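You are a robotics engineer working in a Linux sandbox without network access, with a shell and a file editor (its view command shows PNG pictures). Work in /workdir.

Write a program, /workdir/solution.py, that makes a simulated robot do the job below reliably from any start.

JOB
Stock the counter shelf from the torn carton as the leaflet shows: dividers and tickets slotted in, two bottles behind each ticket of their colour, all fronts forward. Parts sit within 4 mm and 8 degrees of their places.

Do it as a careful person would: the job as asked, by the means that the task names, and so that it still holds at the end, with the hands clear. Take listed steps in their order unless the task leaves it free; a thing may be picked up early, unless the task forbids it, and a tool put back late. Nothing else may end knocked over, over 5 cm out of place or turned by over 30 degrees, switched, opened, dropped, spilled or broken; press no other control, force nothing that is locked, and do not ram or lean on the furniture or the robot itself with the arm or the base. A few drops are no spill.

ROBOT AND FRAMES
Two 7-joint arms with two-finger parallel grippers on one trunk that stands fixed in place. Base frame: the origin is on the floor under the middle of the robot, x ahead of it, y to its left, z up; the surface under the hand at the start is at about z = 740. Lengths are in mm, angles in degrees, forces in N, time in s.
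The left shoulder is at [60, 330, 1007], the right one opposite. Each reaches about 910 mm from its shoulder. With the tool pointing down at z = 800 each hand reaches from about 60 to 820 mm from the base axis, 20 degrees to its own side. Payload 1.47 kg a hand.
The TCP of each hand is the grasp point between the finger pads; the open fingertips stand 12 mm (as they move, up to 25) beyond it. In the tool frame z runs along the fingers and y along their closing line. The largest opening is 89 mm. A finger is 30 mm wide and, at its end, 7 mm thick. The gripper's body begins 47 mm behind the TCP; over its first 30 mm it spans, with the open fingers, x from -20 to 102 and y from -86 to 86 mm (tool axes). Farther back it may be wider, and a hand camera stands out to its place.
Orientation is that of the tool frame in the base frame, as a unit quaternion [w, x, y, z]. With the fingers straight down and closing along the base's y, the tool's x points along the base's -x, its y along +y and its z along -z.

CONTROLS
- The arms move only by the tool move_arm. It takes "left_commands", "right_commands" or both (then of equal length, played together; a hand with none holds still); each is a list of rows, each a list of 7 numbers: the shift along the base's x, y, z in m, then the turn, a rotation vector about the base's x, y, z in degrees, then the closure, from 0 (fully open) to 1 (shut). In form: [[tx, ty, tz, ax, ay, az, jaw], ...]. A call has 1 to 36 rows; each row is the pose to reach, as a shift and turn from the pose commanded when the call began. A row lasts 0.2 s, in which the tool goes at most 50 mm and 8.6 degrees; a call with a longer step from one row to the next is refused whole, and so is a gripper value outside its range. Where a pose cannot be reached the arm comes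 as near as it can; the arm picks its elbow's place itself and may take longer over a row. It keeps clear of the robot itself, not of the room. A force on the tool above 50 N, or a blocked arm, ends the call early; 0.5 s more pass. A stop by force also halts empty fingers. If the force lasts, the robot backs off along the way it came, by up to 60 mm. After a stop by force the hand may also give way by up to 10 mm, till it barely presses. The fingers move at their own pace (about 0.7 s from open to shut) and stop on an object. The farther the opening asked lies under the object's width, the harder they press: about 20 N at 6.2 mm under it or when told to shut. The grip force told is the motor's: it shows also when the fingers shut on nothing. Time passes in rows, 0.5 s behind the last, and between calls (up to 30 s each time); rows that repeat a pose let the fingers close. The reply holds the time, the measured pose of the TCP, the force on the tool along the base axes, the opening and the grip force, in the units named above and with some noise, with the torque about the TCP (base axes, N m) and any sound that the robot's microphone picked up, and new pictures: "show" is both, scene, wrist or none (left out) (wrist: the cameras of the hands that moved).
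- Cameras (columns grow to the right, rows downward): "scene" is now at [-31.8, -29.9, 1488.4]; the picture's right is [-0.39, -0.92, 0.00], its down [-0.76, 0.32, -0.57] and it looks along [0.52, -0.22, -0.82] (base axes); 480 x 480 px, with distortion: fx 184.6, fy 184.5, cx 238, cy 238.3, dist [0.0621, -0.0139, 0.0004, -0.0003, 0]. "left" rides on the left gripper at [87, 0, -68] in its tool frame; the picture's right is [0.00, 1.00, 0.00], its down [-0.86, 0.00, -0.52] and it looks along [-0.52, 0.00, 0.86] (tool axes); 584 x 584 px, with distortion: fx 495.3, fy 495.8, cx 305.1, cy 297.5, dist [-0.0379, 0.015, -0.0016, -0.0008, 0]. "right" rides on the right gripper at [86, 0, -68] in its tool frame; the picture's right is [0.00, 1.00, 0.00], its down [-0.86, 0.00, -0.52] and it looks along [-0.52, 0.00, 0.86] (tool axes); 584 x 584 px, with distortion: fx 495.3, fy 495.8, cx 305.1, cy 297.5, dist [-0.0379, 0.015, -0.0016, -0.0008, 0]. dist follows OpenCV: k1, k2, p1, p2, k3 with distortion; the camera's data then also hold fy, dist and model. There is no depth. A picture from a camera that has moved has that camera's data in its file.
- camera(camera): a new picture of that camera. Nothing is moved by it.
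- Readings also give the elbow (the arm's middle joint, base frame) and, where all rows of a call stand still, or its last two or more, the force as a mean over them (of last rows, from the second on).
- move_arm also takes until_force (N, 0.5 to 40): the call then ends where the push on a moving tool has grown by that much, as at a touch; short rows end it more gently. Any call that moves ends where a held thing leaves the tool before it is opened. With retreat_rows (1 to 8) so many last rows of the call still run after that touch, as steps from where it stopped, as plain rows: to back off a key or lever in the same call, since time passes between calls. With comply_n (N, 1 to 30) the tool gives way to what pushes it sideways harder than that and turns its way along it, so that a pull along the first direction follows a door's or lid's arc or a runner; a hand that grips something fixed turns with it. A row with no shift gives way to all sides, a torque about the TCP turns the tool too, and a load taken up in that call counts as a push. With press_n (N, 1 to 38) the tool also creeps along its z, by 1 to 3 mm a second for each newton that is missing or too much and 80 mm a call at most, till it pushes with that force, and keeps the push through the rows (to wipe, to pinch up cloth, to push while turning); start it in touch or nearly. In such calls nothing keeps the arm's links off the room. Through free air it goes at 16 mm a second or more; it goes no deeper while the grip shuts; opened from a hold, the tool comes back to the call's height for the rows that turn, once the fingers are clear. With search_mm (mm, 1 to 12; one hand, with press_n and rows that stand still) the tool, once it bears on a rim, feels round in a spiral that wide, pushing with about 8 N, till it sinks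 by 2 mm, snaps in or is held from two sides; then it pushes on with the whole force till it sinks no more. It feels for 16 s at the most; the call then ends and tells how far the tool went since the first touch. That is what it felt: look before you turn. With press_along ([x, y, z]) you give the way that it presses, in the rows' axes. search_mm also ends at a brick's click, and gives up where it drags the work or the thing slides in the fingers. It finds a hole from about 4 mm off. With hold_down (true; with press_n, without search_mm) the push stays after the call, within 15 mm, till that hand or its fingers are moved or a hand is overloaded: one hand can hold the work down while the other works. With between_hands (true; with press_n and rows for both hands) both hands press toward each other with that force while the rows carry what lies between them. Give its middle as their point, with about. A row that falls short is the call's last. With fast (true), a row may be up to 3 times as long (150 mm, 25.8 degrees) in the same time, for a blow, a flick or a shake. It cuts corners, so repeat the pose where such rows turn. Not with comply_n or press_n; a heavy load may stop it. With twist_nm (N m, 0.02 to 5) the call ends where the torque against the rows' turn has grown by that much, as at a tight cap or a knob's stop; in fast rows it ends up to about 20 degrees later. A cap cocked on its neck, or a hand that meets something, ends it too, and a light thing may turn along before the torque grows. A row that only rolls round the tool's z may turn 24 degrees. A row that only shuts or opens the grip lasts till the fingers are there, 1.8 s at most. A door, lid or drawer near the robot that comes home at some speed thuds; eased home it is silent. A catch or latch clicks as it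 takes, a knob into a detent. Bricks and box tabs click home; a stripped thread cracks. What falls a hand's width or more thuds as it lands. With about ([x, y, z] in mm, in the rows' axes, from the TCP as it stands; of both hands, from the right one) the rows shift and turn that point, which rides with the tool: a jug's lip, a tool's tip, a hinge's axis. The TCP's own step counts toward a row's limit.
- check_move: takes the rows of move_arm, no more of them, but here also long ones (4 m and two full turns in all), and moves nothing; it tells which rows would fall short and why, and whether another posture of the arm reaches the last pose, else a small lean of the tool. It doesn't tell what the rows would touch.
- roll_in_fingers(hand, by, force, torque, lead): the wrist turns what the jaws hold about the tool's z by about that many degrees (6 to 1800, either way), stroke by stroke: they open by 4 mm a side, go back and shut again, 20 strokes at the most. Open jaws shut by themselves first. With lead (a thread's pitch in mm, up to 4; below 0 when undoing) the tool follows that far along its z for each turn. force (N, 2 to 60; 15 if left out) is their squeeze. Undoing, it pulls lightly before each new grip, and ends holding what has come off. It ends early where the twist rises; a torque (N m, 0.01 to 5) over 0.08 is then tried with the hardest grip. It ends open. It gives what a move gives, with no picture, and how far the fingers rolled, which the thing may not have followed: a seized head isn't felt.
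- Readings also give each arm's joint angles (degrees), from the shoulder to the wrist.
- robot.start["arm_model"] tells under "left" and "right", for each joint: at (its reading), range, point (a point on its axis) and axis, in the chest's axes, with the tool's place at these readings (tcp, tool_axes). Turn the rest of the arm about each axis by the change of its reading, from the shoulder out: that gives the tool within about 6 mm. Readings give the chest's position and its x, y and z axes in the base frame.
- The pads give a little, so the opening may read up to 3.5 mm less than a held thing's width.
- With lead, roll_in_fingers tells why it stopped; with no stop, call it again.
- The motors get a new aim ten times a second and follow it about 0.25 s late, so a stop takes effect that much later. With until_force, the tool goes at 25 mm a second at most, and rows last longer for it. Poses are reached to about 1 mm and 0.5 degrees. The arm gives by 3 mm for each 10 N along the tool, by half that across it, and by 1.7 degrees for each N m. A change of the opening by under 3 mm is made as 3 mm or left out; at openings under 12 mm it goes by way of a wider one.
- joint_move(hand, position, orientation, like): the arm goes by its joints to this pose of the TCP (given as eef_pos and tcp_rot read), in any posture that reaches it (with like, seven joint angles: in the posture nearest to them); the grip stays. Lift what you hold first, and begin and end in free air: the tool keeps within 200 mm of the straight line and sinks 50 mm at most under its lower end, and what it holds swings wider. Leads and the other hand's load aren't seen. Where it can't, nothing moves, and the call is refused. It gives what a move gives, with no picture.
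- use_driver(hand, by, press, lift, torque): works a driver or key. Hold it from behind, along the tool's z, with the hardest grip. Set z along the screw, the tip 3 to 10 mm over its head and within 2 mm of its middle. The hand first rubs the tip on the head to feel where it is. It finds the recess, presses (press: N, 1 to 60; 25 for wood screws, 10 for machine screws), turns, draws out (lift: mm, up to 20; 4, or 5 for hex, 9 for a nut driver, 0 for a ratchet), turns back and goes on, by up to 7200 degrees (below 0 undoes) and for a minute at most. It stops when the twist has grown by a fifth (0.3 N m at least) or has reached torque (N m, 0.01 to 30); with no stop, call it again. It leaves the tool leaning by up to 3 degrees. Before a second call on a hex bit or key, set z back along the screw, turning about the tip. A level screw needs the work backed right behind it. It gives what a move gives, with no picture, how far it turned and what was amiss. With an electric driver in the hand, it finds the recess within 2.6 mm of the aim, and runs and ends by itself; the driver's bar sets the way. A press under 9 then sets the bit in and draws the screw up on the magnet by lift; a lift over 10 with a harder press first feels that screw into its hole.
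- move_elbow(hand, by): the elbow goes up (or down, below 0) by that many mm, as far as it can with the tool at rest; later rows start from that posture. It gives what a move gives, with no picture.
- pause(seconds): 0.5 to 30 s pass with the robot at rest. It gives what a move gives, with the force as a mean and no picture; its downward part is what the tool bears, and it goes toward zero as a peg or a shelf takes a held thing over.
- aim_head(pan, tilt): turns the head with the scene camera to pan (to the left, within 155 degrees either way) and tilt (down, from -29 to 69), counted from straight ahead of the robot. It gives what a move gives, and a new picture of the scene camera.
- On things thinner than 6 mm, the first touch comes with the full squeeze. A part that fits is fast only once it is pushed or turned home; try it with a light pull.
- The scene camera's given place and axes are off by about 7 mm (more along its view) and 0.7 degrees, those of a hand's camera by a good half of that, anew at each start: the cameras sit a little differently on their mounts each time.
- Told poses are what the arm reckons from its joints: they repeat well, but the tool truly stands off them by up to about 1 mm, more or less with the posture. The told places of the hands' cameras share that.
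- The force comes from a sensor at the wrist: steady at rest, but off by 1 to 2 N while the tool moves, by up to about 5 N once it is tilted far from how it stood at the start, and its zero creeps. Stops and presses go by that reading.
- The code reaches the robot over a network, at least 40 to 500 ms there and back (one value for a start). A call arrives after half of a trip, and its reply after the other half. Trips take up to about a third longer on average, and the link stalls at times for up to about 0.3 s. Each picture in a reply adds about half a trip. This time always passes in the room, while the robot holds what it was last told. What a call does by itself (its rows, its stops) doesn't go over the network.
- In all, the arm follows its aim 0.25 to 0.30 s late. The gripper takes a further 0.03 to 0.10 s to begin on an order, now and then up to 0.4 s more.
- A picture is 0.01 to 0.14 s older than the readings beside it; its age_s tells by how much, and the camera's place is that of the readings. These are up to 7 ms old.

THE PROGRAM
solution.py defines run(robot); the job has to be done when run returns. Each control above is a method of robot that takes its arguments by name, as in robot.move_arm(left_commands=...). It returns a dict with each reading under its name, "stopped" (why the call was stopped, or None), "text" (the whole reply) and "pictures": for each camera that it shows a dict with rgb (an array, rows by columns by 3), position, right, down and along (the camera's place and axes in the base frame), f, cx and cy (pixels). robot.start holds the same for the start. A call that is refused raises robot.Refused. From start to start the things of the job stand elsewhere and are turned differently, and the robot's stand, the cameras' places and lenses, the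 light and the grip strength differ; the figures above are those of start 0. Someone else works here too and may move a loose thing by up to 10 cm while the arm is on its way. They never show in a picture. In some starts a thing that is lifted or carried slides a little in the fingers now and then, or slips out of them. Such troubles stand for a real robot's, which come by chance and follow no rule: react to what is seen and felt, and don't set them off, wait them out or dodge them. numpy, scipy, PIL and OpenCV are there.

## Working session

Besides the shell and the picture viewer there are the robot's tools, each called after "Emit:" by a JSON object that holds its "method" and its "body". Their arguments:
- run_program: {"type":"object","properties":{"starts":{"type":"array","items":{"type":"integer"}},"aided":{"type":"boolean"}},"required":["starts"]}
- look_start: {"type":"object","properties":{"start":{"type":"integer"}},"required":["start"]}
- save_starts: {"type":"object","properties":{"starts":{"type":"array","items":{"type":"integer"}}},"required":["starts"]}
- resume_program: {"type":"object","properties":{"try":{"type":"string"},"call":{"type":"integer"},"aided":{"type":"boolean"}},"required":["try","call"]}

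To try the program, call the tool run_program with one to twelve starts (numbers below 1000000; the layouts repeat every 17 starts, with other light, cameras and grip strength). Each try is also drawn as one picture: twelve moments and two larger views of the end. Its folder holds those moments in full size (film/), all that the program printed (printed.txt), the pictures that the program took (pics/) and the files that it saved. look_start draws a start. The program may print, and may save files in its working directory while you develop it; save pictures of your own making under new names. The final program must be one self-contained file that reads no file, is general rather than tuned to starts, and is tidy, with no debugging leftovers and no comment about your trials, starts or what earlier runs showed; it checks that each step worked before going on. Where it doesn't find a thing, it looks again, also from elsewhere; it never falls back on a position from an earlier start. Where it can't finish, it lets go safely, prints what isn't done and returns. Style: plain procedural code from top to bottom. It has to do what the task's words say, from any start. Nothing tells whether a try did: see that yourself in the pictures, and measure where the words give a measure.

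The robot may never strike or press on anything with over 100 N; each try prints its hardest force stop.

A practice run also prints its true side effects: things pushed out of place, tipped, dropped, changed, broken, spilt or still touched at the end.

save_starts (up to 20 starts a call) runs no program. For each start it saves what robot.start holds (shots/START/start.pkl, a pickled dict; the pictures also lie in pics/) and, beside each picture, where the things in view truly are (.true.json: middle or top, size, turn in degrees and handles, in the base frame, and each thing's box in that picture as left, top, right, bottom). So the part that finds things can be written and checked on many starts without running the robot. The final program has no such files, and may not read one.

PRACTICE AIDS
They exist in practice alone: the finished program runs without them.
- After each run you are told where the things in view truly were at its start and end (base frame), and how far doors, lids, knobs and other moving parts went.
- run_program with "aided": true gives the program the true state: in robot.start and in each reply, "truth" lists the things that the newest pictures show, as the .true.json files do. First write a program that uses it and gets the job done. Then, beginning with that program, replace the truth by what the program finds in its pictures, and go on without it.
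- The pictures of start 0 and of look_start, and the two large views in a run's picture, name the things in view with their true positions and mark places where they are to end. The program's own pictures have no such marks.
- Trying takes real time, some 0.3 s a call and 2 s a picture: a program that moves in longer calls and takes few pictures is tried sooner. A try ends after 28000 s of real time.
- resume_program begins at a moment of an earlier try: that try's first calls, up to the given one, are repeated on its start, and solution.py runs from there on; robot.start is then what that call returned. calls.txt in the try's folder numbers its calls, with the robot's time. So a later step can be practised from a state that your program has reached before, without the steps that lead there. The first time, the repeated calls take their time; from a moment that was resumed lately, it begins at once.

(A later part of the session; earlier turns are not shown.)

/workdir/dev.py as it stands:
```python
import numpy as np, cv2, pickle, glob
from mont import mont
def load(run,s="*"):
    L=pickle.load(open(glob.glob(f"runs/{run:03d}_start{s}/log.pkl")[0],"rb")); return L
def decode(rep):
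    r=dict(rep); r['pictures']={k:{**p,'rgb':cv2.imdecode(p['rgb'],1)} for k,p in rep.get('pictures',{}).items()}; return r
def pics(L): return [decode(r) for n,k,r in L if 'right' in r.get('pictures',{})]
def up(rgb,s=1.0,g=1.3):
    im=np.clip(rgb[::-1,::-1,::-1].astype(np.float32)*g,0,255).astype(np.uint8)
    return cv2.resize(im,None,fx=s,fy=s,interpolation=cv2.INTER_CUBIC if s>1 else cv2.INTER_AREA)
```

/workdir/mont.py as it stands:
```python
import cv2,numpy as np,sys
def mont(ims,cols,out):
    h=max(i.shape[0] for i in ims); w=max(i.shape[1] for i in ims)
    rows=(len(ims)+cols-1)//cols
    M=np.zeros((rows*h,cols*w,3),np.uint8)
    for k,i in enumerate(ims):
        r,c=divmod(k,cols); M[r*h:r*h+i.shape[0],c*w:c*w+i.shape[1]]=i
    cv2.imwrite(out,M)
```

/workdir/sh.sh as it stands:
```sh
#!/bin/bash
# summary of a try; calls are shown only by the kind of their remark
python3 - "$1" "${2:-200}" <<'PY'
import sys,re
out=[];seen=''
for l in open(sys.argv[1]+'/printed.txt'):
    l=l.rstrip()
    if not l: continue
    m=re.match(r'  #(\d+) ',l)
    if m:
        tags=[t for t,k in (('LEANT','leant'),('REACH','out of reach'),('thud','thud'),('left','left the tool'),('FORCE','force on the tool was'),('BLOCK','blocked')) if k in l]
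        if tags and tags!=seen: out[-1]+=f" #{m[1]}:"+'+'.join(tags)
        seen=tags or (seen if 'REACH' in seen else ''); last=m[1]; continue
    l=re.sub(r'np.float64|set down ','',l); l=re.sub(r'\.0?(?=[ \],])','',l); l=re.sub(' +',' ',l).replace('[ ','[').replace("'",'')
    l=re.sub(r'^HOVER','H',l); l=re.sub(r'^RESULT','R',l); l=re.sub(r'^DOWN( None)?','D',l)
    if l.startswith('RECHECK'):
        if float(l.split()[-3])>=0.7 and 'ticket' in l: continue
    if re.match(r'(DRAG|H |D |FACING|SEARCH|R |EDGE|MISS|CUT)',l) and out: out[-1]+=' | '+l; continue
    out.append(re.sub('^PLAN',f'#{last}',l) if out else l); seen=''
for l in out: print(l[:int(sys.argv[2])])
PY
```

Emit:
{"method": "run_program", "body": {"starts": [124,127,128,129,130,131]}}

```text
start 124: the program ran to its end; ended at 1506 s after 507 calls; force stops 0; side effects: none; picture: runs/029_start124/film.png
truly, at the start (base frame, mm): shelf divider middle [585.0, 150.0, 777.0], turned -90.0 degrees; shelf divider middle [585.0, 108.0, 777.0], turned -90.0 degrees; shelf divider middle [585.0, 66.0, 777.0], turned -90.0 degrees; shelf ticket middle [560.0, -22.0, 769.0], turned -90.0 degrees; travel shampoo middle [714.0, -248.0, 807.0], turned 11.0 degrees; travel shampoo middle [323.0, -622.0, 807.0], turned 172.0 degrees; shelf ticket middle [660.0, -22.0, 769.0], turned -90.0 degrees; travel shampoo middle [543.0, -509.0, 812.0], turned 162.0 degrees; travel shampoo middle [383.0, -330.0, 807.0], turned 179.0 degrees; shelf ticket middle [510.0, -22.0, 769.0], turned -90.0 degrees; travel shampoo middle [594.0, -790.0, 807.0], turned -132.0 degrees; travel shampoo middle [689.0, -606.0, 812.0], turned -35.0 degrees; shelf ticket middle [610.0, -22.0, 769.0], turned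 -90.0 degrees; travel shampoo middle [411.0, -519.0, 807.0], turned -47.0 degrees; travel shampoo middle [405.0, -446.0, 807.0], turned -174.0 degrees
truly, at the end (base frame, mm): shelf divider middle [566.0, -320.0, 799.0], turned -90.0 degrees; shelf divider middle [566.0, -250.0, 799.0], turned -90.0 degrees; shelf divider middle [566.0, -180.0, 799.0], turned -90.0 degrees; shelf ticket middle [489.0, -145.0, 781.0], turned -90.0 degrees; travel shampoo middle [589.0, -144.0, 837.0], turned -89.0 degrees; travel shampoo middle [542.0, -145.0, 837.0], turned -90.0 degrees; shelf ticket middle [489.0, -214.0, 781.0], turned -89.0 degrees; travel shampoo middle [542.0, -215.0, 837.0], turned -89.0 degrees; travel shampoo middle [589.0, -216.0, 837.0], turned -91.0 degrees; shelf ticket middle [490.0, -285.0, 781.0], turned -90.0 degrees; travel shampoo middle [543.0, -284.0, 837.0], turned -90.0 degrees; travel shampoo middle [588.0, -285.0, 837.0], turned -91.0 degrees; shelf ticket middle [490.0, -355.0, 781.0], turned -90.0 degrees; travel shampoo middle [543.0, -354.0, 837.0], turned -97.0 degrees; travel shampoo middle [588.0, -356.0, 837.0], turned -90.0 degrees; torn carton middle [601.0, -574.0, 782.0], turned -90.0 degrees

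start 127: the program ran to its end; ended at 1591 s after 506 calls; force stops 0; side effects: none; picture: runs/029_start127/film.png
truly, at the start (base frame, mm): shelf divider middle [635.0, 150.0, 777.0], turned -90.0 degrees; shelf divider middle [635.0, 108.0, 777.0], turned -90.0 degrees; shelf divider middle [635.0, 66.0, 777.0], turned -90.0 degrees; shelf ticket middle [610.0, -22.0, 769.0], turned -90.0 degrees; travel shampoo middle [505.0, -276.0, 807.0], turned 32.0 degrees; travel shampoo middle [733.0, -649.0, 812.0], turned -150.0 degrees; shelf ticket middle [710.0, -22.0, 769.0], turned -90.0 degrees; travel shampoo middle [676.0, -499.0, 812.0], turned -23.0 degrees; travel shampoo middle [836.0, -529.0, 807.0], turned -145.0 degrees; shelf ticket middle [560.0, -22.0, 769.0], turned -90.0 degrees; travel shampoo middle [492.0, -394.0, 807.0], turned -92.0 degrees; travel shampoo middle [568.0, -650.0, 812.0], turned -77.0 degrees; shelf ticket middle [660.0, -22.0, 769.0], turned -90.0 degrees; travel shampoo middle [610.0, -778.0, 807.0], turned -128.0 degrees; travel shampoo middle [568.0, -533.0, 812.0], turned -160.0 degrees
truly, at the end (base frame, mm): shelf divider middle [615.0, -320.0, 799.0], turned -90.0 degrees; shelf divider middle [615.0, -250.0, 799.0], turned -90.0 degrees; shelf divider middle [616.0, -180.0, 799.0], turned -90.0 degrees; shelf ticket middle [539.0, -144.0, 781.0], turned -90.0 degrees; travel shampoo middle [637.0, -146.0, 837.0], turned -89.0 degrees; travel shampoo middle [593.0, -145.0, 837.0], turned -88.0 degrees; shelf ticket middle [539.0, -214.0, 781.0], turned -90.0 degrees; travel shampoo middle [638.0, -216.0, 837.0], turned -91.0 degrees; travel shampoo middle [593.0, -215.0, 837.0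], turned -90.0 degrees; shelf ticket middle [539.0, -285.0, 781.0], turned -90.0 degrees; travel shampoo middle [637.0, -285.0, 837.0], turned -88.0 degrees; travel shampoo middle [593.0, -285.0, 837.0], turned -89.0 degrees; shelf ticket middle [539.0, -355.0, 781.0], turned -90.0 degrees; travel shampoo middle [592.0, -354.0, 837.0], turned -90.0 degrees; travel shampoo middle [637.0, -354.0, 837.0], turned -89.0 degrees; torn carton middle [651.0, -574.0, 782.0], turned -90.0 degrees

start 128: the program ran to its end; ended at 1401 s after 464 calls; force stops 0; side effects: none; picture: runs/029_start128/film.png
truly, at the start (base frame, mm): shelf divider middle [635.0, 150.0, 777.0], turned -90.0 degrees; shelf divider middle [635.0, 108.0, 777.0], turned -90.0 degrees; shelf divider middle [635.0, 66.0, 777.0], turned -90.0 degrees; shelf ticket middle [610.0, -22.0, 769.0], turned -90.0 degrees; travel shampoo middle [566.0, -779.0, 807.0], turned -114.0 degrees; travel shampoo middle [667.0, -675.0, 812.0], turned -61.0 degrees; shelf ticket middle [710.0, -22.0, 769.0], turned -90.0 degrees; travel shampoo middle [746.0, -273.0, 807.0], turned 30.0 degrees; travel shampoo middle [520.0, -405.0, 807.0], turned 144.0 degrees; shelf ticket middle [560.0, -22.0, 769.0], turned -90.0 degrees; travel shampoo middle [789.0, -512.0, 807.0], turned 109.0 degrees; travel shampoo middle [889.0, -594.0, 807.0], turned -160.0 degrees; shelf ticket middle [660.0, -22.0, 769.0], turned -90.0 degrees; travel shampoo middle [711.0, -506.0, 812.0], turned -92.0 degrees; travel shampoo middle [418.0, -526.0, 807.0], turned -112.0 degrees
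truly, at the end (base frame, mm): shelf divider middle [615.0, -320.0, 799.0], turned -90.0 degrees; shelf divider middle [616.0, -250.0, 799.0], turned -90.0 degrees; shelf divider middle [616.0, -180.0, 799.0], turned -90.0 degrees; shelf ticket middle [539.0, -145.0, 781.0], turned -90.0 degrees; travel shampoo middle [592.0, -144.0, 837.0], turned -90.0 degrees; travel shampoo middle [638.0, -146.0, 837.0], turned -89.0 degrees; shelf ticket middle [539.0, -214.0, 782.0], turned -90.0 degrees; travel shampoo middle [638.0, -216.0, 837.0], turned -89.0 degrees; travel shampoo middle [593.0, -215.0, 837.0], turned -92.0 degrees; shelf ticket middle [539.0, -284.0, 781.0], turned -90.0 degrees; travel shampoo middle [637.0, -284.0, 837.0], turned -90.0 degrees; travel shampoo middle [593.0, -284.0, 837.0], turned -90.0 degrees; shelf ticket middle [538.0, -354.0, 782.0], turned -90.0 degrees; travel shampoo middle [638.0, -355.0, 837.0], turned -91.0 degrees; travel shampoo middle [592.0, -354.0, 837.0], turned -91.0 degrees; torn carton middle [650.0, -574.0, 782.0], turned -90.0 degrees

start 129: the program ran to its end; ended at 1565 s after 523 calls; force stops 0; side effects: none; picture: runs/029_start129/film.png
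truly, at the start (base frame, mm): shelf divider middle [635.0, 100.0, 777.0], turned -90.0 degrees; shelf divider middle [635.0, 58.0, 777.0], turned -90.0 degrees; shelf divider middle [635.0, 16.0, 777.0], turned -90.0 degrees; shelf ticket middle [610.0, -72.0, 769.0], turned -90.0 degrees; travel shampoo middle [751.0, -333.0, 807.0], turned -89.0 degrees; travel shampoo middle [511.0, -481.0, 807.0], turned -42.0 degrees; shelf ticket middle [710.0, -72.0, 769.0], turned -90.0 degrees; travel shampoo middle [694.0, -628.0, 812.0], turned -131.0 degrees; travel shampoo middle [548.0, -817.0, 807.0], turned 11.0 degrees; shelf ticket middle [560.0, -72.0, 769.0], turned -90.0 degrees; travel shampoo middle [433.0, -623.0, 807.0], turned 76.0 degrees; shelf ticket middle [660.0, -72.0, 769.0], turned -90.0 degrees; travel shampoo middle [619.0, -554.0, 812.0], turned -21.0 degrees
truly, at the end (base frame, mm): shelf divider middle [616.0, -370.0, 799.0], turned -90.0 degrees; shelf divider middle [616.0, -300.0, 799.0], turned -90.0 degrees; shelf divider middle [616.0, -229.0, 799.0], turned -90.0 degrees; shelf ticket middle [630.0, -97.0, 758.0], turned -84.0 degrees; travel shampoo middle [751.0, -333.0, 807.0], turned -89.0 degrees; travel shampoo middle [511.0, -481.0, 807.0], turned -42.0 degrees; shelf ticket middle [539.0, -264.0, 781.0], turned -90.0 degrees; travel shampoo middle [694.0, -628.0, 812.0], turned -131.0 degrees; shelf ticket middle [539.0, -335.0, 781.0], turned -90.0 degrees; travel shampoo middle [792.0, -554.0, 807.0], turned -80.0 degrees; travel shampoo middle [433.0, -623.0, 807.0], turned 76.0 degrees; shelf ticket middle [539.0, -404.0, 781.0], turned -90.0 degrees; travel shampoo middle [619.0, -554.0, 812.0], turned -21.0 degrees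; travel shampoo middle [890.0, -599.0, 807.0], turned -29.0 degrees; torn carton middle [651.0, -624.0, 782.0], turned -90.0 degrees

start 130: the program ran to its end; ended at 1334 s after 469 calls; force stops 0; side effects: none; picture: runs/029_start130/film.png
truly, at the start (base frame, mm): shelf divider middle [585.0, 150.0, 777.0], turned -90.0 degrees; shelf divider middle [585.0, 108.0, 777.0], turned -90.0 degrees; shelf divider middle [585.0, 66.0, 777.0], turned -90.0 degrees; shelf ticket middle [560.0, -22.0, 769.0], turned -90.0 degrees; travel shampoo middle [341.0, -268.0, 807.0], turned 6.0 degrees; travel shampoo middle [805.0, -474.0, 807.0], turned 2.0 degrees; shelf ticket middle [660.0, -22.0, 769.0], turned -90.0 degrees; travel shampoo middle [303.0, -568.0, 807.0], turned -20.0 degrees; travel shampoo middle [395.0, -526.0, 807.0], turned 178.0 degrees; shelf ticket middle [510.0, -22.0, 769.0], turned -90.0 degrees; travel shampoo middle [681.0, -647.0, 812.0], turned 4.0 degrees; travel shampoo middle [674.0, -482.0, 812.0], turned -56.0 degrees; shelf ticket middle [610.0, -22.0, 769.0], turned -90.0 degrees; travel shampoo middle [700.0, -414.0, 807.0], turned 15.0 degrees; travel shampoo middle [429.0, -194.0, 807.0], turned -134.0 degrees
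truly, at the end (base frame, mm): shelf divider middle [566.0, -319.0, 799.0], turned -90.0 degrees; shelf divider middle [565.0, -250.0, 799.0], turned -90.0 degrees; shelf divider middle [565.0, -179.0, 799.0], turned -90.0 degrees; shelf ticket middle [489.0, -144.0, 781.0], turned -90.0 degrees; travel shampoo middle [588.0, -145.0, 837.0], turned -90.0 degrees; travel shampoo middle [543.0, -144.0, 837.0], turned -88.0 degrees; shelf ticket middle [489.0, -214.0, 781.0], turned -90.0 degrees; travel shampoo middle [542.0, -215.0, 837.0], turned -91.0 degrees; travel shampoo middle [587.0, -214.0, 837.0], turned -90.0 degrees; shelf ticket middle [489.0, -285.0, 781.0], turned -90.0 degrees; travel shampoo middle [543.0, -285.0, 837.0], turned -90.0 degrees; travel shampoo middle [587.0, -286.0, 837.0], turned -90.0 degrees; shelf ticket middle [489.0, -355.0, 781.0], turned -89.0 degrees; travel shampoo middle [588.0, -355.0, 837.0], turned -89.0 degrees; travel shampoo middle [542.0, -354.0, 837.0], turned -90.0 degrees; torn carton middle [601.0, -574.0, 782.0], turned -90.0 degrees

start 131: the program ran to its end; ended at 1278 s after 441 calls; force stops 0; side effects: none; picture: runs/029_start131/film.png
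truly, at the start (base frame, mm): shelf divider middle [585.0, 150.0, 777.0], turned -90.0 degrees; shelf divider middle [585.0, 108.0, 777.0], turned -90.0 degrees; shelf divider middle [585.0, 66.0, 777.0], turned -90.0 degrees; shelf ticket middle [560.0, -22.0, 769.0], turned -90.0 degrees; travel shampoo middle [750.0, -560.0, 807.0], turned 172.0 degrees; travel shampoo middle [382.0, -310.0, 807.0], turned 89.0 degrees; shelf ticket middle [660.0, -22.0, 769.0], turned -90.0 degrees; travel shampoo middle [716.0, -372.0, 807.0], turned -21.0 degrees; travel shampoo middle [527.0, -489.0, 812.0], turned -20.0 degrees; shelf ticket middle [510.0, -22.0, 769.0], turned -90.0 degrees; travel shampoo middle [508.0, -783.0, 807.0], turned -131.0 degrees; travel shampoo middle [776.0, -484.0, 807.0], turned -135.0 degrees; shelf ticket middle [610.0, -22.0, 769.0], turned -90.0 degrees; travel shampoo middle [661.0, -655.0, 812.0], turned -161.0 degrees; travel shampoo middle [695.0, -204.0, 807.0], turned 69.0 degrees
truly, at the end (base frame, mm): shelf divider middle [566.0, -320.0, 799.0], turned -90.0 degrees; shelf divider middle [565.0, -250.0, 799.0], turned -90.0 degrees; shelf divider middle [565.0, -179.0, 799.0], turned -90.0 degrees; shelf ticket middle [489.0, -145.0, 781.0], turned -90.0 degrees; travel shampoo middle [543.0, -144.0, 837.0], turned -88.0 degrees; travel shampoo middle [589.0, -144.0, 837.0], turned -90.0 degrees; shelf ticket middle [489.0, -214.0, 781.0], turned -90.0 degrees; travel shampoo middle [589.0, -215.0, 837.0], turned -90.0 degrees; travel shampoo middle [543.0, -214.0, 837.0], turned -90.0 degrees; shelf ticket middle [489.0, -285.0, 781.0], turned -90.0 degrees; travel shampoo middle [543.0, -285.0, 837.0], turned -90.0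 degrees; travel shampoo middle [588.0, -286.0, 837.0], turned -89.0 degrees; shelf ticket middle [489.0, -355.0, 781.0], turned -90.0 degrees; travel shampoo middle [543.0, -355.0, 837.0], turned -89.0 degrees; travel shampoo middle [589.0, -354.0, 837.0], turned -89.0 degrees; torn carton middle [601.0, -574.0, 782.0], turned -90.0 degrees
```

```bash
cd /workdir && ./sh.sh runs/029_start129 260; echo; ./sh.sh runs/029_start124 200
```

```text
CAL 14 0.9 [-0 -0.13 0.03 0.06 0 0.03 -0 ] [614 -299.5 739.3] [6.341e+02 5.000e-01 7.393e+02]
#66 divider None True 0 [0 0 43] lean 0 0 24 24 [614 -229 769] | H 0.79 | D touch 0.4 | R True [1.1 0.1]
#87 divider None True 0 [0 0 43] lean 1 0 24 24 [614 -299 769] | H 0.87 | D touch -0.1 | R True [0.8 0.1]
#108 divider None True 0.3 [-1 0 43] lean 5 5 24 24 [614 -369 769] | H 0.86 | D touch -0.6 | R True [1 0.4]
#129 ticket pink True 0 [0 -0 46] lean 0 0 24 24 [538 -194 759] | H 0.81 #135:left | R lost
STOCK [(ticket, pink, ([623, -75, 760], 70))]
NOPLAN ticket pink [623 -75 759] 182
#186 ticket yellow True 0 [0 -0 46] lean 0 0 24 24 [538 -264 759] | H 0.81 | D -0.3 | R True [1.4 7 ]
#200 ticket yellow True 18.3 [0 -0 55] lean 7 0 24 24 [538 -264 759] | H 0.81 | R True [1.1 1.2]
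#219 ticket blue True 0 [0 0 46] lean 0 0 24 24 [538 -334 759] | H 0.81 | D -0.3 | R True [1.1 0.2]
#239 ticket black True 0 [0 0 46] lean 0 0 24 24 [538 -404 759] | H 0.72 | D -0.1 | R True [0.6 1.3]
NOPLAN ticket pink [623 -75 759] 265 | DRAG [622 -75 788] 0 [9 -49 0] | R None
STOCK [(ticket, pink, ([623, -84, 760], 71))]
NOPLAN ticket pink [622 -84 759] 323 | DRAG [621 -84 788] 0 [7 -39 0] | R None
STOCK [(ticket, pink, ([624, -91, 760], 109))]
NOPLAN ticket pink [624 -91 759] 381 | DRAG [623 -91 787] 0 [6 -34 0] | R None
STOCK [(ticket, pink, ([627, -98, 759], 108))]
NOPLAN ticket pink [627 -98 758] 439 | DRAG [626 -98 786] 0 [4 -25 0] | R [628 -101 758]
NOPLAN ticket pink [628 -101 758] 450 | DRAG [626 -101 786] 0 [4 -25 0] | R [629 -105 757]
NOPLAN ticket pink [629 -105 757] 461 | DRAG [628 -105 785] 0 [-4 25 0] | R [625 -88 758]
NOPLAN ticket pink [625 -88 758] 472 | DRAG [624 -89 786] 0 [7 -39 0] | R None
STOCK [(ticket, pink, ([629, -97, 758], 71))]
Not done: pink ticket is not in its place.
Not done: pink bottle is not in its place.
Not done: yellow bottle is not in its place.
Not done: blue bottle is not in its place.
Not done: black bottle is not in its place.
Not done: pink bottle is not in its place.
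Not done: yellow bottle is not in its place.
Not done: blue bottle is not in its place.
Not done: black bottle is not in its place.
CPU 227

CAL 14 0.86 [0 -0.09 -0.02 0.07 -0.04 0.12 -0 ] [565.8 -250 739.4] [586 50 739.5]
#66 divider None True 0 [0 0 43] lean 0 0 24 24 [566 -180 769] | H 0.92 | D touch 0.3 | R True [1.1 0.2]
#87 divider None True 0 [0 0 43] lean 0 0 24 24 [566 -250 769] | H 0.92 | D touch 0.3 | R True [0.8 0.4]
#108 divider None True 0.3 [-1 0 43] lean 5 5 24 24 [566 -320 769] | H 0.91 | D touch -0.9 | R True [1 0.8]
#129 ticket pink True 0 [0 -0 46] lean 0 0 24 24 [490 -145 759] | H 0.81 | D -0.3 | R True [0.4 2.1]
#149 ticket yellow True 0 [0 -0 46] lean 0 0 24 24 [490 -215 759] | H 0.81 | D -0.1 | R True [1.2 2.3]
#169 ticket blue True 0 [0 -0 46] lean 0 0 24 24 [490 -285 759] | H 0.81 | D 0.1 | R True [0.2 0.3]
#189 ticket black True 0 [0 0 46] lean 0 0 24 24 [490 -355 759] | H 0.63 | D -0.0 | R True [0.3 0.2]
#209 bottle pink True 1.4 [0 0 100] lean 0 0 51 51 [588 -145 769] | H 0.69 | D touch -0.5 | R True [1.5 0 ]
#229 bottle yellow True 0.3 [-1 0 99] lean 5 5 51 51 [588 -215 769] | H 0.57 | D touch 0.8 | R True [1.9 0 ]
#249 bottle blue True 1.3 [-1 0 107] lean 5 5 51 51 [588 -285 769] | H 0.56 | D touch -0.2 | R True [0.1 0 ]
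#271 bottle black True 4 [0 0 108] lean 0 0 45 51 [588 -355 769] | H 0.7 #277:thud+left | R lost
RECHECK divider None 0.91 2 0.8
STOCK [(bottle, black, ([432, -373, 806], 0))]
#328 bottle black True 0 [0 0 100] lean 0 0 51 51 [588 -355 769] | H 0.73 | D touch 0.3 | R True [1.2 0 ]
#348 bottle pink True 14.8 [0 0 108] lean 0 0 51 40 [532 -145 769] | H 0.75 | D touch 0.4 | R True [9.8 0 ]
#362 bottle pink True 29 [0 0 150] lean 0 0 45 39 [543 -145 769] | H 0.75 | R True [0.7 0 ]
#381 bottle yellow True 14.8 [0 0 108] lean 0 0 51 40 [532 -215 769] | H 0.57 | D touch 0.3 | FACING 0.76 | R True [10.4 0 ]
#395 bottle yellow True 29 [0 0 135] lean 0 0 47 34 [543 -215 769] | H 0.72 | R True [0.4 0 ]
#415 bottle blue False 20.8 [-3 0 99] lean 15 15 62 62 [400 -720 739] | H 0.62 | D touch -0.6 | R True [459 101.4]
#429 bottle blue True 14.8 [0 0 108] lean 0 0 51 40 [532 -285 769] | H 0.51 | D touch 0.5 | R True [9.7 0 ]
#443 bottle blue True 29 [0 0 150] lean 0 0 45 39 [543 -285 769] | H 0.53 | R True [0.6 0 ]
#462 bottle black True 18.8 [0 0 108] lean 0 0 51 38 [532 -355 769] | H 0.61 | D touch 0.3 | R True [10.6 8.1]
#476 bottle black True 29 [0 0 150] lean 0 0 45 39 [543 -355 769] | H 0.56 | R True [0.3 2.1]
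RECHECK bottle black 0.81 1.2 8.5
CPU 115
```

View /workdir/runs/029_start129/film.png

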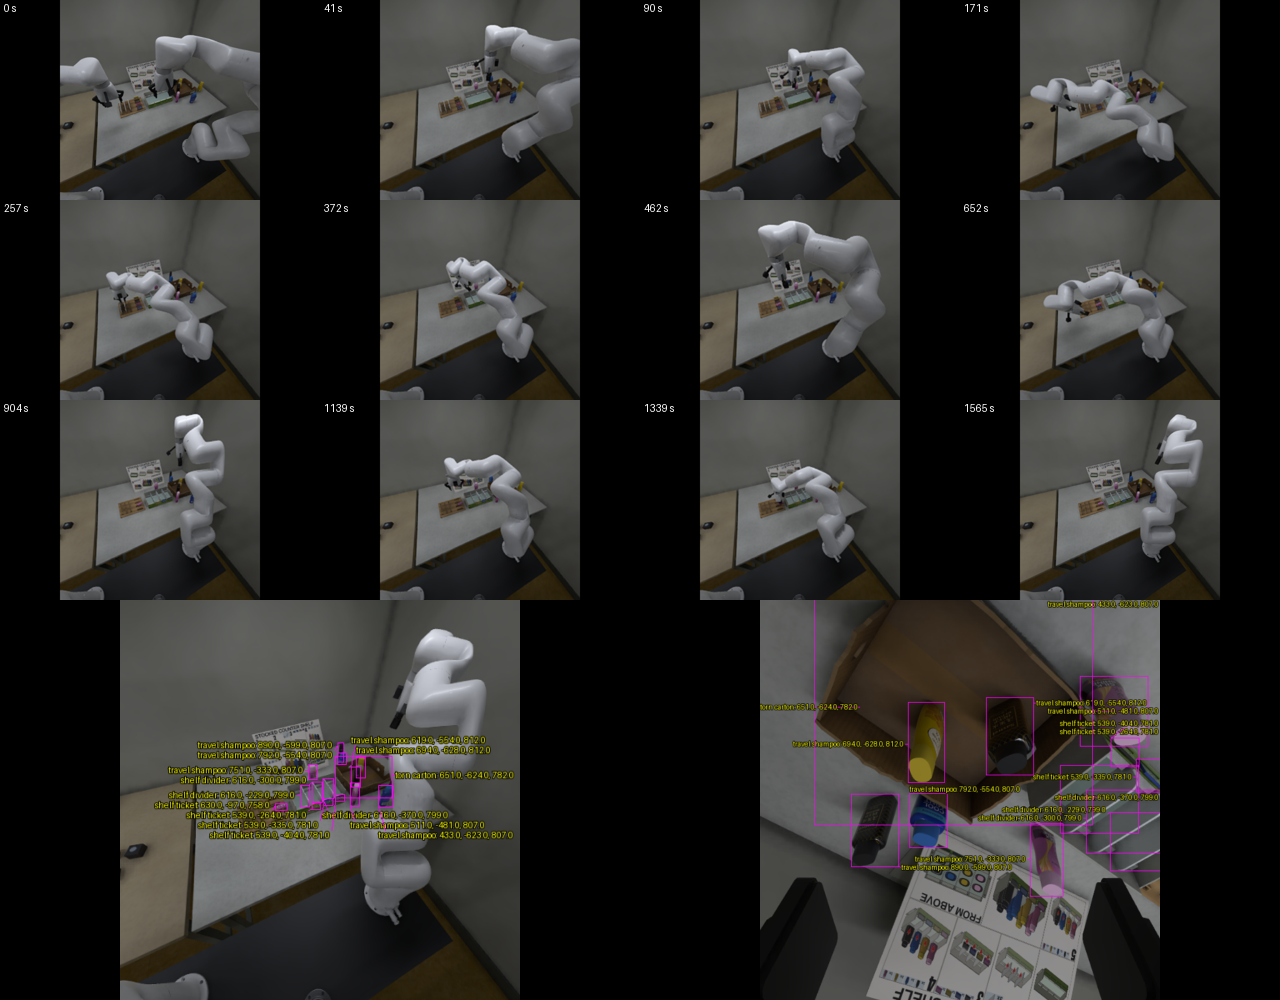

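```bash
cd /workdir && cat off.py && cat t50.py && ls runs/029_start129/pics | head -100 | tr '\n' ' '; grep -n "#13[0-9] \|#26[5-9] \|#27[0-3] " runs/029_start129/printed.txt | cut -c1-260
```

```text
from dev import *
import importlib, prog, time
from prog import *
def views_of(L,idx=None):
    world.update(mount=np.eye(4),zeros=np.zeros(7),casts=[],things=[]); V=[]
    if 'arm_model' in L[0][2]: world['arm']=L[0][2]['arm_model']['right']
    for i,(n,k,r) in enumerate(L):
        if 'right_eef_pos' in r: world['reply']=r
        if 'right' in r.get('pictures',{}) and (idx is None or i in idx):
            r=decode(r); v=view_from(r['pictures']['right']); v['i']=i; v['truth']=r.get('truth',[]); V.append(v)
    return V
def truth_of(L): return list({tuple(t['centre']):t for n,k,r in L for t in r.get('truth',[])}.values())
def fixtures_true(T):
    d=max([t['centre'] for t in T if 'divider' in t['name']],key=lambda c:c[1]); rack=np.array([d[0],d[1]-100,740.]); return rack+[-20,-300,0],rack
def xyz(P): return np.round(np.r_[P[:3,3],bearing(P[:3,0])],1).tolist()
PAL=np.zeros((256,3),np.uint8); PAL[1:10]=[(0,0,0),(255,0,255),(255,255,0),(0,0,255),(0,200,0),(0,255,255),(110,60,0),(255,160,60),(200,200,200)]; PAL[0]=(120,120,120); PAL[255]=(90,0,0)
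def draw(v,things,s=1.0,g=150):
    im=up((v['tones']**2-.05)*g,s,1)
    for t in things:
        p,n,o=find_edges(t,v,3)
        for u,k in zip((583.5-project(v,p))*s-.5,o): cv2.circle(im,tuple(np.round(u).astype(int).tolist()),0 if s<1.5 else 1,(0,255,0) if abs(k)<1.5 else (0,0,255),-1)
    return im
def setup(V,survey,close):
    for k in MARKS: world[k]=new_thing(k,locate(k,survey)[1])
    world['things']=[world[k] for k in MARKS]
    plates=[new_thing(k,p) for k in ('ticket','divider') for p in socket_poses(k)]; world['things']+=plates
    for st in (((4,14),(4,8)),((3,4),(3,0),(2,0),(2,0))):
        fit([world['shelf'],world['rack']],close,st,calibrate=True)
        for p,q in zip(plates,socket_poses('ticket')+socket_poses('divider')): p['pose']=q
def restore(run,s):
    """world as after calibration; returns L, views, survey views"""
    L=load(run,s); V=views_of(L)
    world.update({k:new_thing(k,None) for k in MARKS})
    world['things']=[world[k] for k in MARKS]+[new_thing(k,None) for k in ['divider']*3+['ticket']*4]+[new_thing('bottle',None,c) for c in LANES for _ in range(2)]
    for k in MARKS: world[k]['pose']=locate(k,V[:15])[1]
    for st in (((4,14),(4,8)),((3,4),(3,0),(2,0),(2,0)),()):
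        for p,q in zip(parts('divider')+parts('ticket'),socket_poses('divider')+socket_poses('ticket')): p['pose']=q
        fit([world['shelf'],world['rack']],V[15:22],st,calibrate=True)
    read_tickets(V[15:22])
    return L,V
def crop(v,p,r=70,s=1.0,cue=False,g=150):
    u=np.round(583-project(v,np.array(p,float))).astype(int)
    im=PAL[v['cues']][::-1,::-1,::-1] if cue else up((v['tones']**2-.05)*g,1,1)
    im=cv2.copyMakeBorder(np.ascontiguousarray(im),*[400]*4,cv2.BORDER_CONSTANT)
    u=np.clip(u+400,r,1384-r); return cv2.resize(im[u[1]-r:u[1]+r,u[0]-r:u[0]+r],None,fx=s,fy=s,interpolation=cv2.INTER_CUBIC)
def state_at(L,i):
    T,m,c=L[i][2]['state']; world['things']=[dict(new_thing(k,p,col),faced=f) for k,col,p,f in T]
    for t in world['things'][:4]: world[t['kind']]=t
    z=L[i][2].get('zeros'); world.update(mount=m,aim=c,zeros=np.zeros(7) if z is None else z); world['reply']=[r for n,k,r in L[:i+1] if 'right_eef_pos' in r][-1]
    if world['shelf']['pose'] is not None: world['places']=shelf_places()
def ncal(L): return sum(n=='camera' for n,k,r in itertools.takewhile(lambda e: 'state' not in e[2] or all(t[2] is None for t in e[2]['state'][0] if t[0]=='bottle'),L))
def surveyed(run,s):
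    L=load(run,s); idx=[i for i,(n,k,r) in enumerate(L) if n=='camera'][:ncal(L)]; V=views_of(L,idx); state_at(L,idx[-1]+2); return L,V
def inspections(run,s):
    """yield (index, part, views) for each 3-view inspection of a log"""
    L=load(run,s); idx=[i for i,(n,k,r) in enumerate(L) if n=='camera']; views_of(L,idx[:22:3]); casts=world['casts']; a=ncal(L)
    def view(i):
        world['reply']=[r for n,k,r in L[max(0,i-3):i] if 'right_eef_pos' in r][-1]; world['casts']=casts; r=decode(L[i][2]); v=view_from(r['pictures']['right']); v['truth']=r.get('truth',[]); v['i']=i; return v
    def target(i):
        p=L[i][2]['pictures']['right']; return np.array(p['position'])+300*np.array(p['along'])
    while a+2<len(idx):
        t=np.array([target(i) for i in idx[a:a+3]])
        if np.ptp(t,axis=0).max()>6: a+=1; continue
        V=[view(i) for i in idx[a:a+3]]; j=[j for j in range(idx[a+2]+1,len(L)) if 'state' in L[j][2] and L[j][0]!='joint_move'][:1]; a+=3
        if not j: break
        state_at(L,j[0]); P=[p for p in parts('bottle','ticket','divider') if p['pose'] is not None and np.linalg.norm(middle_of(p)-t[0])<15]
        if P: yield V[0]['i'],P[0],V
from off import *
import sys
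# overlay of the plates in given camera calls, cropped round a point
run,s=map(int,sys.argv[1].split(':')); L=load(run,s); cams=[i for i,(n,k,r) in enumerate(L) if n=='camera']; P=np.array(eval(sys.argv[2]),float); ims=[]
for c in map(int,sys.argv[3:]):
    V=views_of(L,cams[:28:7]+[c]); j=next(j for j in range(c+1,len(L)) if 'state' in L[j][2]); state_at(L,j); v=V[-1]
    T=[t for t in parts(*KINDS) if t['pose'] is not None and np.linalg.norm(middle_of(t)-P)<25]
    im=cv2.copyMakeBorder(draw(v,T,2.0,200),*[400]*4,0); u=np.round((583-project(v,P))*2+400).astype(int).clip(200,1700); ims.append(im[u[1]-200:u[1]+200,u[0]-200:u[0]+200])
    print(c,[(t['name'],t['centre'],t.get('tilt')) for t in v['truth'] if np.linalg.norm(t['centre']-P)<25],[(middle_of(t).round(1),round(edge_support(t,[v]),2)) for t in T])
cv2.imwrite('v/a.png',np.hstack(ims))
000_left.json 000_left.png 000_right.json 000_right.png 000_scene.json 000_scene.png 004_right.json 004_right.png 006_right.json 006_right.png 009_right.json 009_right.png 011_right.json 011_right.png 014_right.json 014_right.png 016_right.json 016_right.png 019_right.json 019_right.png 022_right.json 022_right.png 027_right.json 027_right.png 030_right.json 030_right.png 032_right.json 032_right.png 035_right.json 035_right.png 037_right.json 037_right.png 040_right.json 040_right.png 042_right.json 042_right.png 045_right.json 045_right.png 047_right.json 047_right.png 050_right.json 050_right.png 052_right.json 052_right.png 055_right.json 055_right.png 057_right.json 057_right.png 060_right.json 060_right.png 062_right.json 062_right.png 065_right.json 065_right.png 067_right.json 067_right.png 070_right.json 070_right.png 072_right.json 072_right.png 075_right.json 075_right.png 077_right.json 077_right.png 080_right.json 080_right.png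 082_right.json 082_right.png 085_right.json 085_right.png 088_right.json 088_right.png 099_right.json 099_right.png 102_right.json 102_right.png 104_right.json 104_right.png 106_right.json 106_right.png 109_right.json 109_right.png 111_right.json 111_right.png 114_right.json 114_right.png 125_right.json 125_right.png 127_right.json 127_right.png 129_right.json 129_right.png 132_right.json 132_right.png 134_right.json 134_right.png 136_right.json 136_right.png 139_right.json 139_right.png 92:  #131 t399.5 move_ [609.9, -72.2, 873.1] w23.8 F[-0.1, -0.2, -0.5] j[29, 32, -5, 89, 3, 60, -67]  
94:  #133 t405.6 move_ [608.9, -72.2, 793.1] w23.8 F[-0.1, 0.0, -0.4] j[30, 38, -6, 93, 4, 49, -68]  
95:  #134 t407.6 move_ [609.3, -72.2, 793.4] w3.9 F[1.0, -0.1, -0.3] j[30, 38, -6, 93, 4, 49, -68]  
96:  #135 t410.0 move_ [583.6, -67.0, 906.7] w0.0 F[-0.1, 0.2, -0.3] j[31, 25, -5, 94, 2, 61, -65]  ['stopped in row 6 (right hand): the held thing left the tool; the commanded pose is now the measured one']
97:  #136 t411.7 move_ [583.5, -67.0, 906.6] w24.2 F[0.0, 0.0, -0.3] j[31, 25, -5, 94, 2, 61, -65]  
98:  #137 t413.6 move_ [583.5, -67.3, 987.1] w24.2 F[-0.2, 0.1, -0.5] j[30, 22, -5, 85, 2, 73, -64]  
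100:  #138 t420.2 move_ [645.2, -136.5, 1055.8] w88.9 F[0.1, 0.1, -0.4] j[38, 30, -27, 65, 8, 85, 62]  
196:  #265 t807.9 move_ [480.3, -330.0, 1130.2] w0.0 F[-0.5, 0.0, -0.4] j[0, -10, 0, 101, 0, 89, -60]  
197:  #266 t812.3 move_ [622.3, -76.3, 836.9] w0.0 F[-0.5, 0.1, -0.4] j[16, 37, 11, 88, -8, 56, -41]  
198:  #267 t816.8 move_ [622.2, -76.1, 789.7] w0.0 F[0.0, 0.0, -0.2] j[16, 41, 10, 89, -9, 51, -40]  ['stopped in row 18 (right hand): TOUCH']
199:  #268 t819.3 move_ [630.8, -125.3, 781.1] w0.0 F[-0.4, -0.4, -0.4] j[12, 40, 10, 93, -8, 48, -45]  
200:  #269 t822.8 move_ [631.0, -124.9, 981.5] w0.0 F[-0.3, -0.2, -0.5] j[11, 28, 12, 78, -6, 75, -46]  
201:  #270 t827.7 move_ [664.6, -124.2, 958.6] w88.9 F[-0.4, -0.3, -0.5] j[20, 26, 0, 87, -4, 57, 22]  
202:  #272 t833.9 move_ [615.6, 19.0, 900.9] w88.9 F[-0.4, -0.2, -0.3] j[38, 55, 7, 46, -28, 91, -44]  
```

```bash
cd /workdir && python3 - <<'E'
from off import *
L=load(29,129); cams=[i for i,(n,k,r) in enumerate(L) if n=='camera']; print([c for c in cams if 135<c<300])
E
python3 t50.py 29:129 623,-75,760 178 180 182 ; sed -n 1,60p dev.py
```

```text
[139, 141, 143, 145, 147, 149, 151, 153, 155, 157, 159, 161, 163, 165, 167, 169, 171, 173, 175, 177, 179, 181, 183, 185, 187, 189, 197, 199, 201, 203, 210, 212, 214, 216, 218, 220, 222, 230, 232, 234, 236, 238, 240, 242, 250, 252, 256, 258, 260, 262, 271, 273, 275, 278, 280, 282, 284, 286, 288, 292, 294, 296, 298]
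178 [] [(array([623.2, -74.9, 759.9]), np.float64(0.0))]
180 [] [(array([623.2, -74.9, 759.9]), np.float64(0.0))]
182 [] [(array([622.9, -75.3, 759. ]), np.float64(0.0))]
import numpy as np, cv2, pickle, glob
from mont import mont
def load(run,s="*"):
    L=pickle.load(open(glob.glob(f"runs/{run:03d}_start{s}/log.pkl")[0],"rb")); return L
def decode(rep):
    r=dict(rep); r['pictures']={k:{**p,'rgb':cv2.imdecode(p['rgb'],1)} for k,p in rep.get('pictures',{}).items()}; return r
def pics(L): return [decode(r) for n,k,r in L if 'right' in r.get('pictures',{})]
def up(rgb,s=1.0,g=1.3):
    im=np.clip(rgb[::-1,::-1,::-1].astype(np.float32)*g,0,255).astype(np.uint8)
    return cv2.resize(im,None,fx=s,fy=s,interpolation=cv2.INTER_CUBIC if s>1 else cv2.INTER_AREA)
```

```bash
cd /workdir && python3 t50.py 29:129 623,-75,760 177 179 181
```

```text
177 [] [(array([623.2, -74.9, 759.9]), np.float64(0.79))]
179 [] [(array([623.2, -74.9, 759.9]), np.float64(0.88))]
181 [] [(array([622.9, -75.3, 759. ]), np.float64(0.92))]
```

View /workdir/v/a.png

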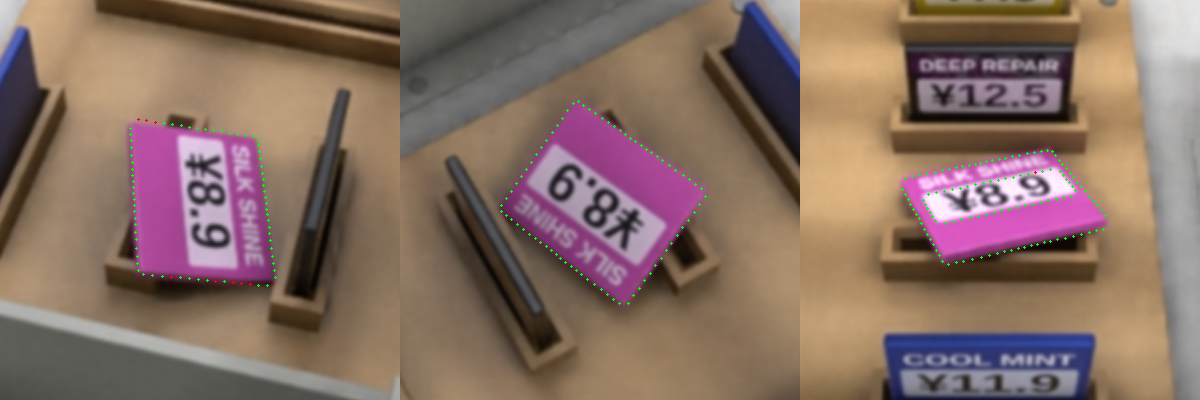

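```bash
cd /workdir && cat sim.py; python3 -c "import mujoco" ; python3 -c "import pybullet"; pip list 2>/dev/null | head -50
```

```text
"""planner only: how many moves a fallen plate needs"""
from off import *
import sys,pickle,os,io,contextlib
import prog as P
P._LOG=[]
def worlds():
    if not os.path.exists('/tmp/worlds.pkl'):
        W=[]
        for run,s in ((26,110),(26,122),(26,123),(26,125),(26,126),(25,117),(25,118),(25,119),(25,121),(25,112),(27,2),(27,7)):
            L=load(run,s); i=next(i for i,(n,k,r) in enumerate(L) if 'state' in r and r['state'][0] and r['state'][0][-1][2] is not None); W.append((L[i][2]['state'][0],L[0][2]['arm_model']['right'],{k:v for k,v in L[i][2].items() if k!='pictures'}))
        pickle.dump(W,open('/tmp/worlds.pkl','wb'))
    return pickle.load(open('/tmp/worlds.pkl','rb'))
def setup(w):
    T,arm,r=w; world['things']=[dict(new_thing(k,p,c),faced=True) for k,c,p,f in T]
    for t in world['things'][:4]: world[t['kind']]=t
    world.update(arm=arm,reply=r,zeros=np.zeros(7),mount=np.eye(4),mishap=None); world['aim']=told_pose(); world['places']=shelf_places()
trace=[]
def fake_inspect(p):
    p['views']=[1]
    if not p['faced'] and (p['kind']!='ticket' or p['pose'][2,1]<0.6):
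        p['faced']=True
        if p.pop('flip',False): p['pose']=upside_down(p)
    return True
def fake_transfer(p,plan):
    trace.append(f"{p['kind'][0]}{round(tilt_of(-(p['pose']@plan['entry'])[:3,2]))}/{round(tilt_of(-plan['target'][:3,2]))}"+'e'*plan['edgewise']); p.update(pose=plan['goal'],views=[],moves=p['moves']+1); return 'set down'
def fake_drag(p,start,shift): trace.append(f'DRAG{round(np.linalg.norm(shift))}'); p.update(pose=shifted(p['pose'],shift),views=[])
P.inspect,P.transfer,P.drag=fake_inspect,fake_transfer,fake_drag
def solve(step):
    trace.clear(); world['places']=[q for q in world['places'] if q['step']<=step]
    with contextlib.redirect_stdout(io.StringIO()) as o: ok=P.stock_shelf()
    return ok,o.getvalue().count('NOPLAN')
def prepare(w,kind,n):
    """n parts of the kind are placed already; returns the next one"""
    setup(w)
    for q in [q for q in world['places'] if q['step']<(kind=='ticket')]+[q for q in world['places'] if q['kind']==kind][:n]:
        p=min([p for p in parts(q['kind']) if suits(p,q) and is_loose(p)],key=lambda p:offset_from(p,q)[0]); p['pose']=q['pose']
    q=open_places()[0]; return min([p for p in parts(kind) if suits(p,q) and is_loose(p)],key=lambda p:offset_from(p,q)[0])
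def rest(p,rng,xy):
    """a resting pose on the relief: the lowest of some random tilts"""
    H=relief(others(p)); h=p['shape']['height']; w=p['shape']['boxes'][0,4,0]; G=lattice(np.linspace(-w,w,27),[2.],np.linspace(-h/2,h/2,15)).reshape(-1,3)
    R0=turn(Z,rng.uniform(0,360)); best=(1e9,None)
    for t in [np.zeros(3)]+[np.r_[rng.normal(0,s,2),0] for s in (4,10,22) for _ in range(150)]:
        R=turn(t)@R0@turn(X,-90); q=G@R.T+np.r_[xy,0]; z=(height_at(H,q)-q[:,2]).max()
        if z<best[0]-.01: best=(z,R)
    return frame(np.r_[xy,best[0]],best[1]@turn(Z,180*(rng.random()<.5)))@frame(-Z*h/2)
if __name__=='__main__':
    half=int(sys.argv[1]); mode=sys.argv[2]; W=worlds()
    for n in [n for n in (map(int,sys.argv[4:]) if sys.argv[4:] else range(int(sys.argv[3]))) if n%2==half]:
        rng=np.random.default_rng(n); kind=('divider','ticket')[n//2%2]; p=prepare(W[rng.integers(len(W))],kind,rng.integers(3+(kind=='ticket'))); rack=world['rack']['pose']
        if mode=='flip':
            S=[s for s in socket_poses(kind) if any(np.allclose(s,f) for f in free_sockets(p))]; p['pose']=S[rng.integers(len(S))]@standing(0,0,0,180*(rng.random()<.5)); p['pose']=upside_down(p)
        else:
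            xy=apply(rack,(rng.uniform(-190,130),rng.uniform(-420,200),0))[:2]; p['pose']=rest(p,rng,xy); p.update(faced=False,flip=kind=='ticket' and rng.random()<.5)
        m=apply(inverse(rack),middle_of(p)).round(); tl=round(tilt_of(abs(p['pose'][:3,1]))); t=time.time(); ok,no=solve(int(kind=='ticket'))
        print(f'{n:3d}',kind[0],'rack',rack[:2,3].round(-1),'at',m,'tilt',tl,'OK' if ok else 'FAIL',f'noplan{no}' if no else '',' '.join(x for x in trace if not (x[0] in 'dt' and x[-1]!='e' and max(map(int,x[1:].split('/')))<25))[:90],round(time.time()-t),flush=True)Traceback (most recent call last):
  File "<string>", line 1, in <module>
    import pybullet
ModuleNotFoundError: No module named 'pybullet'
```

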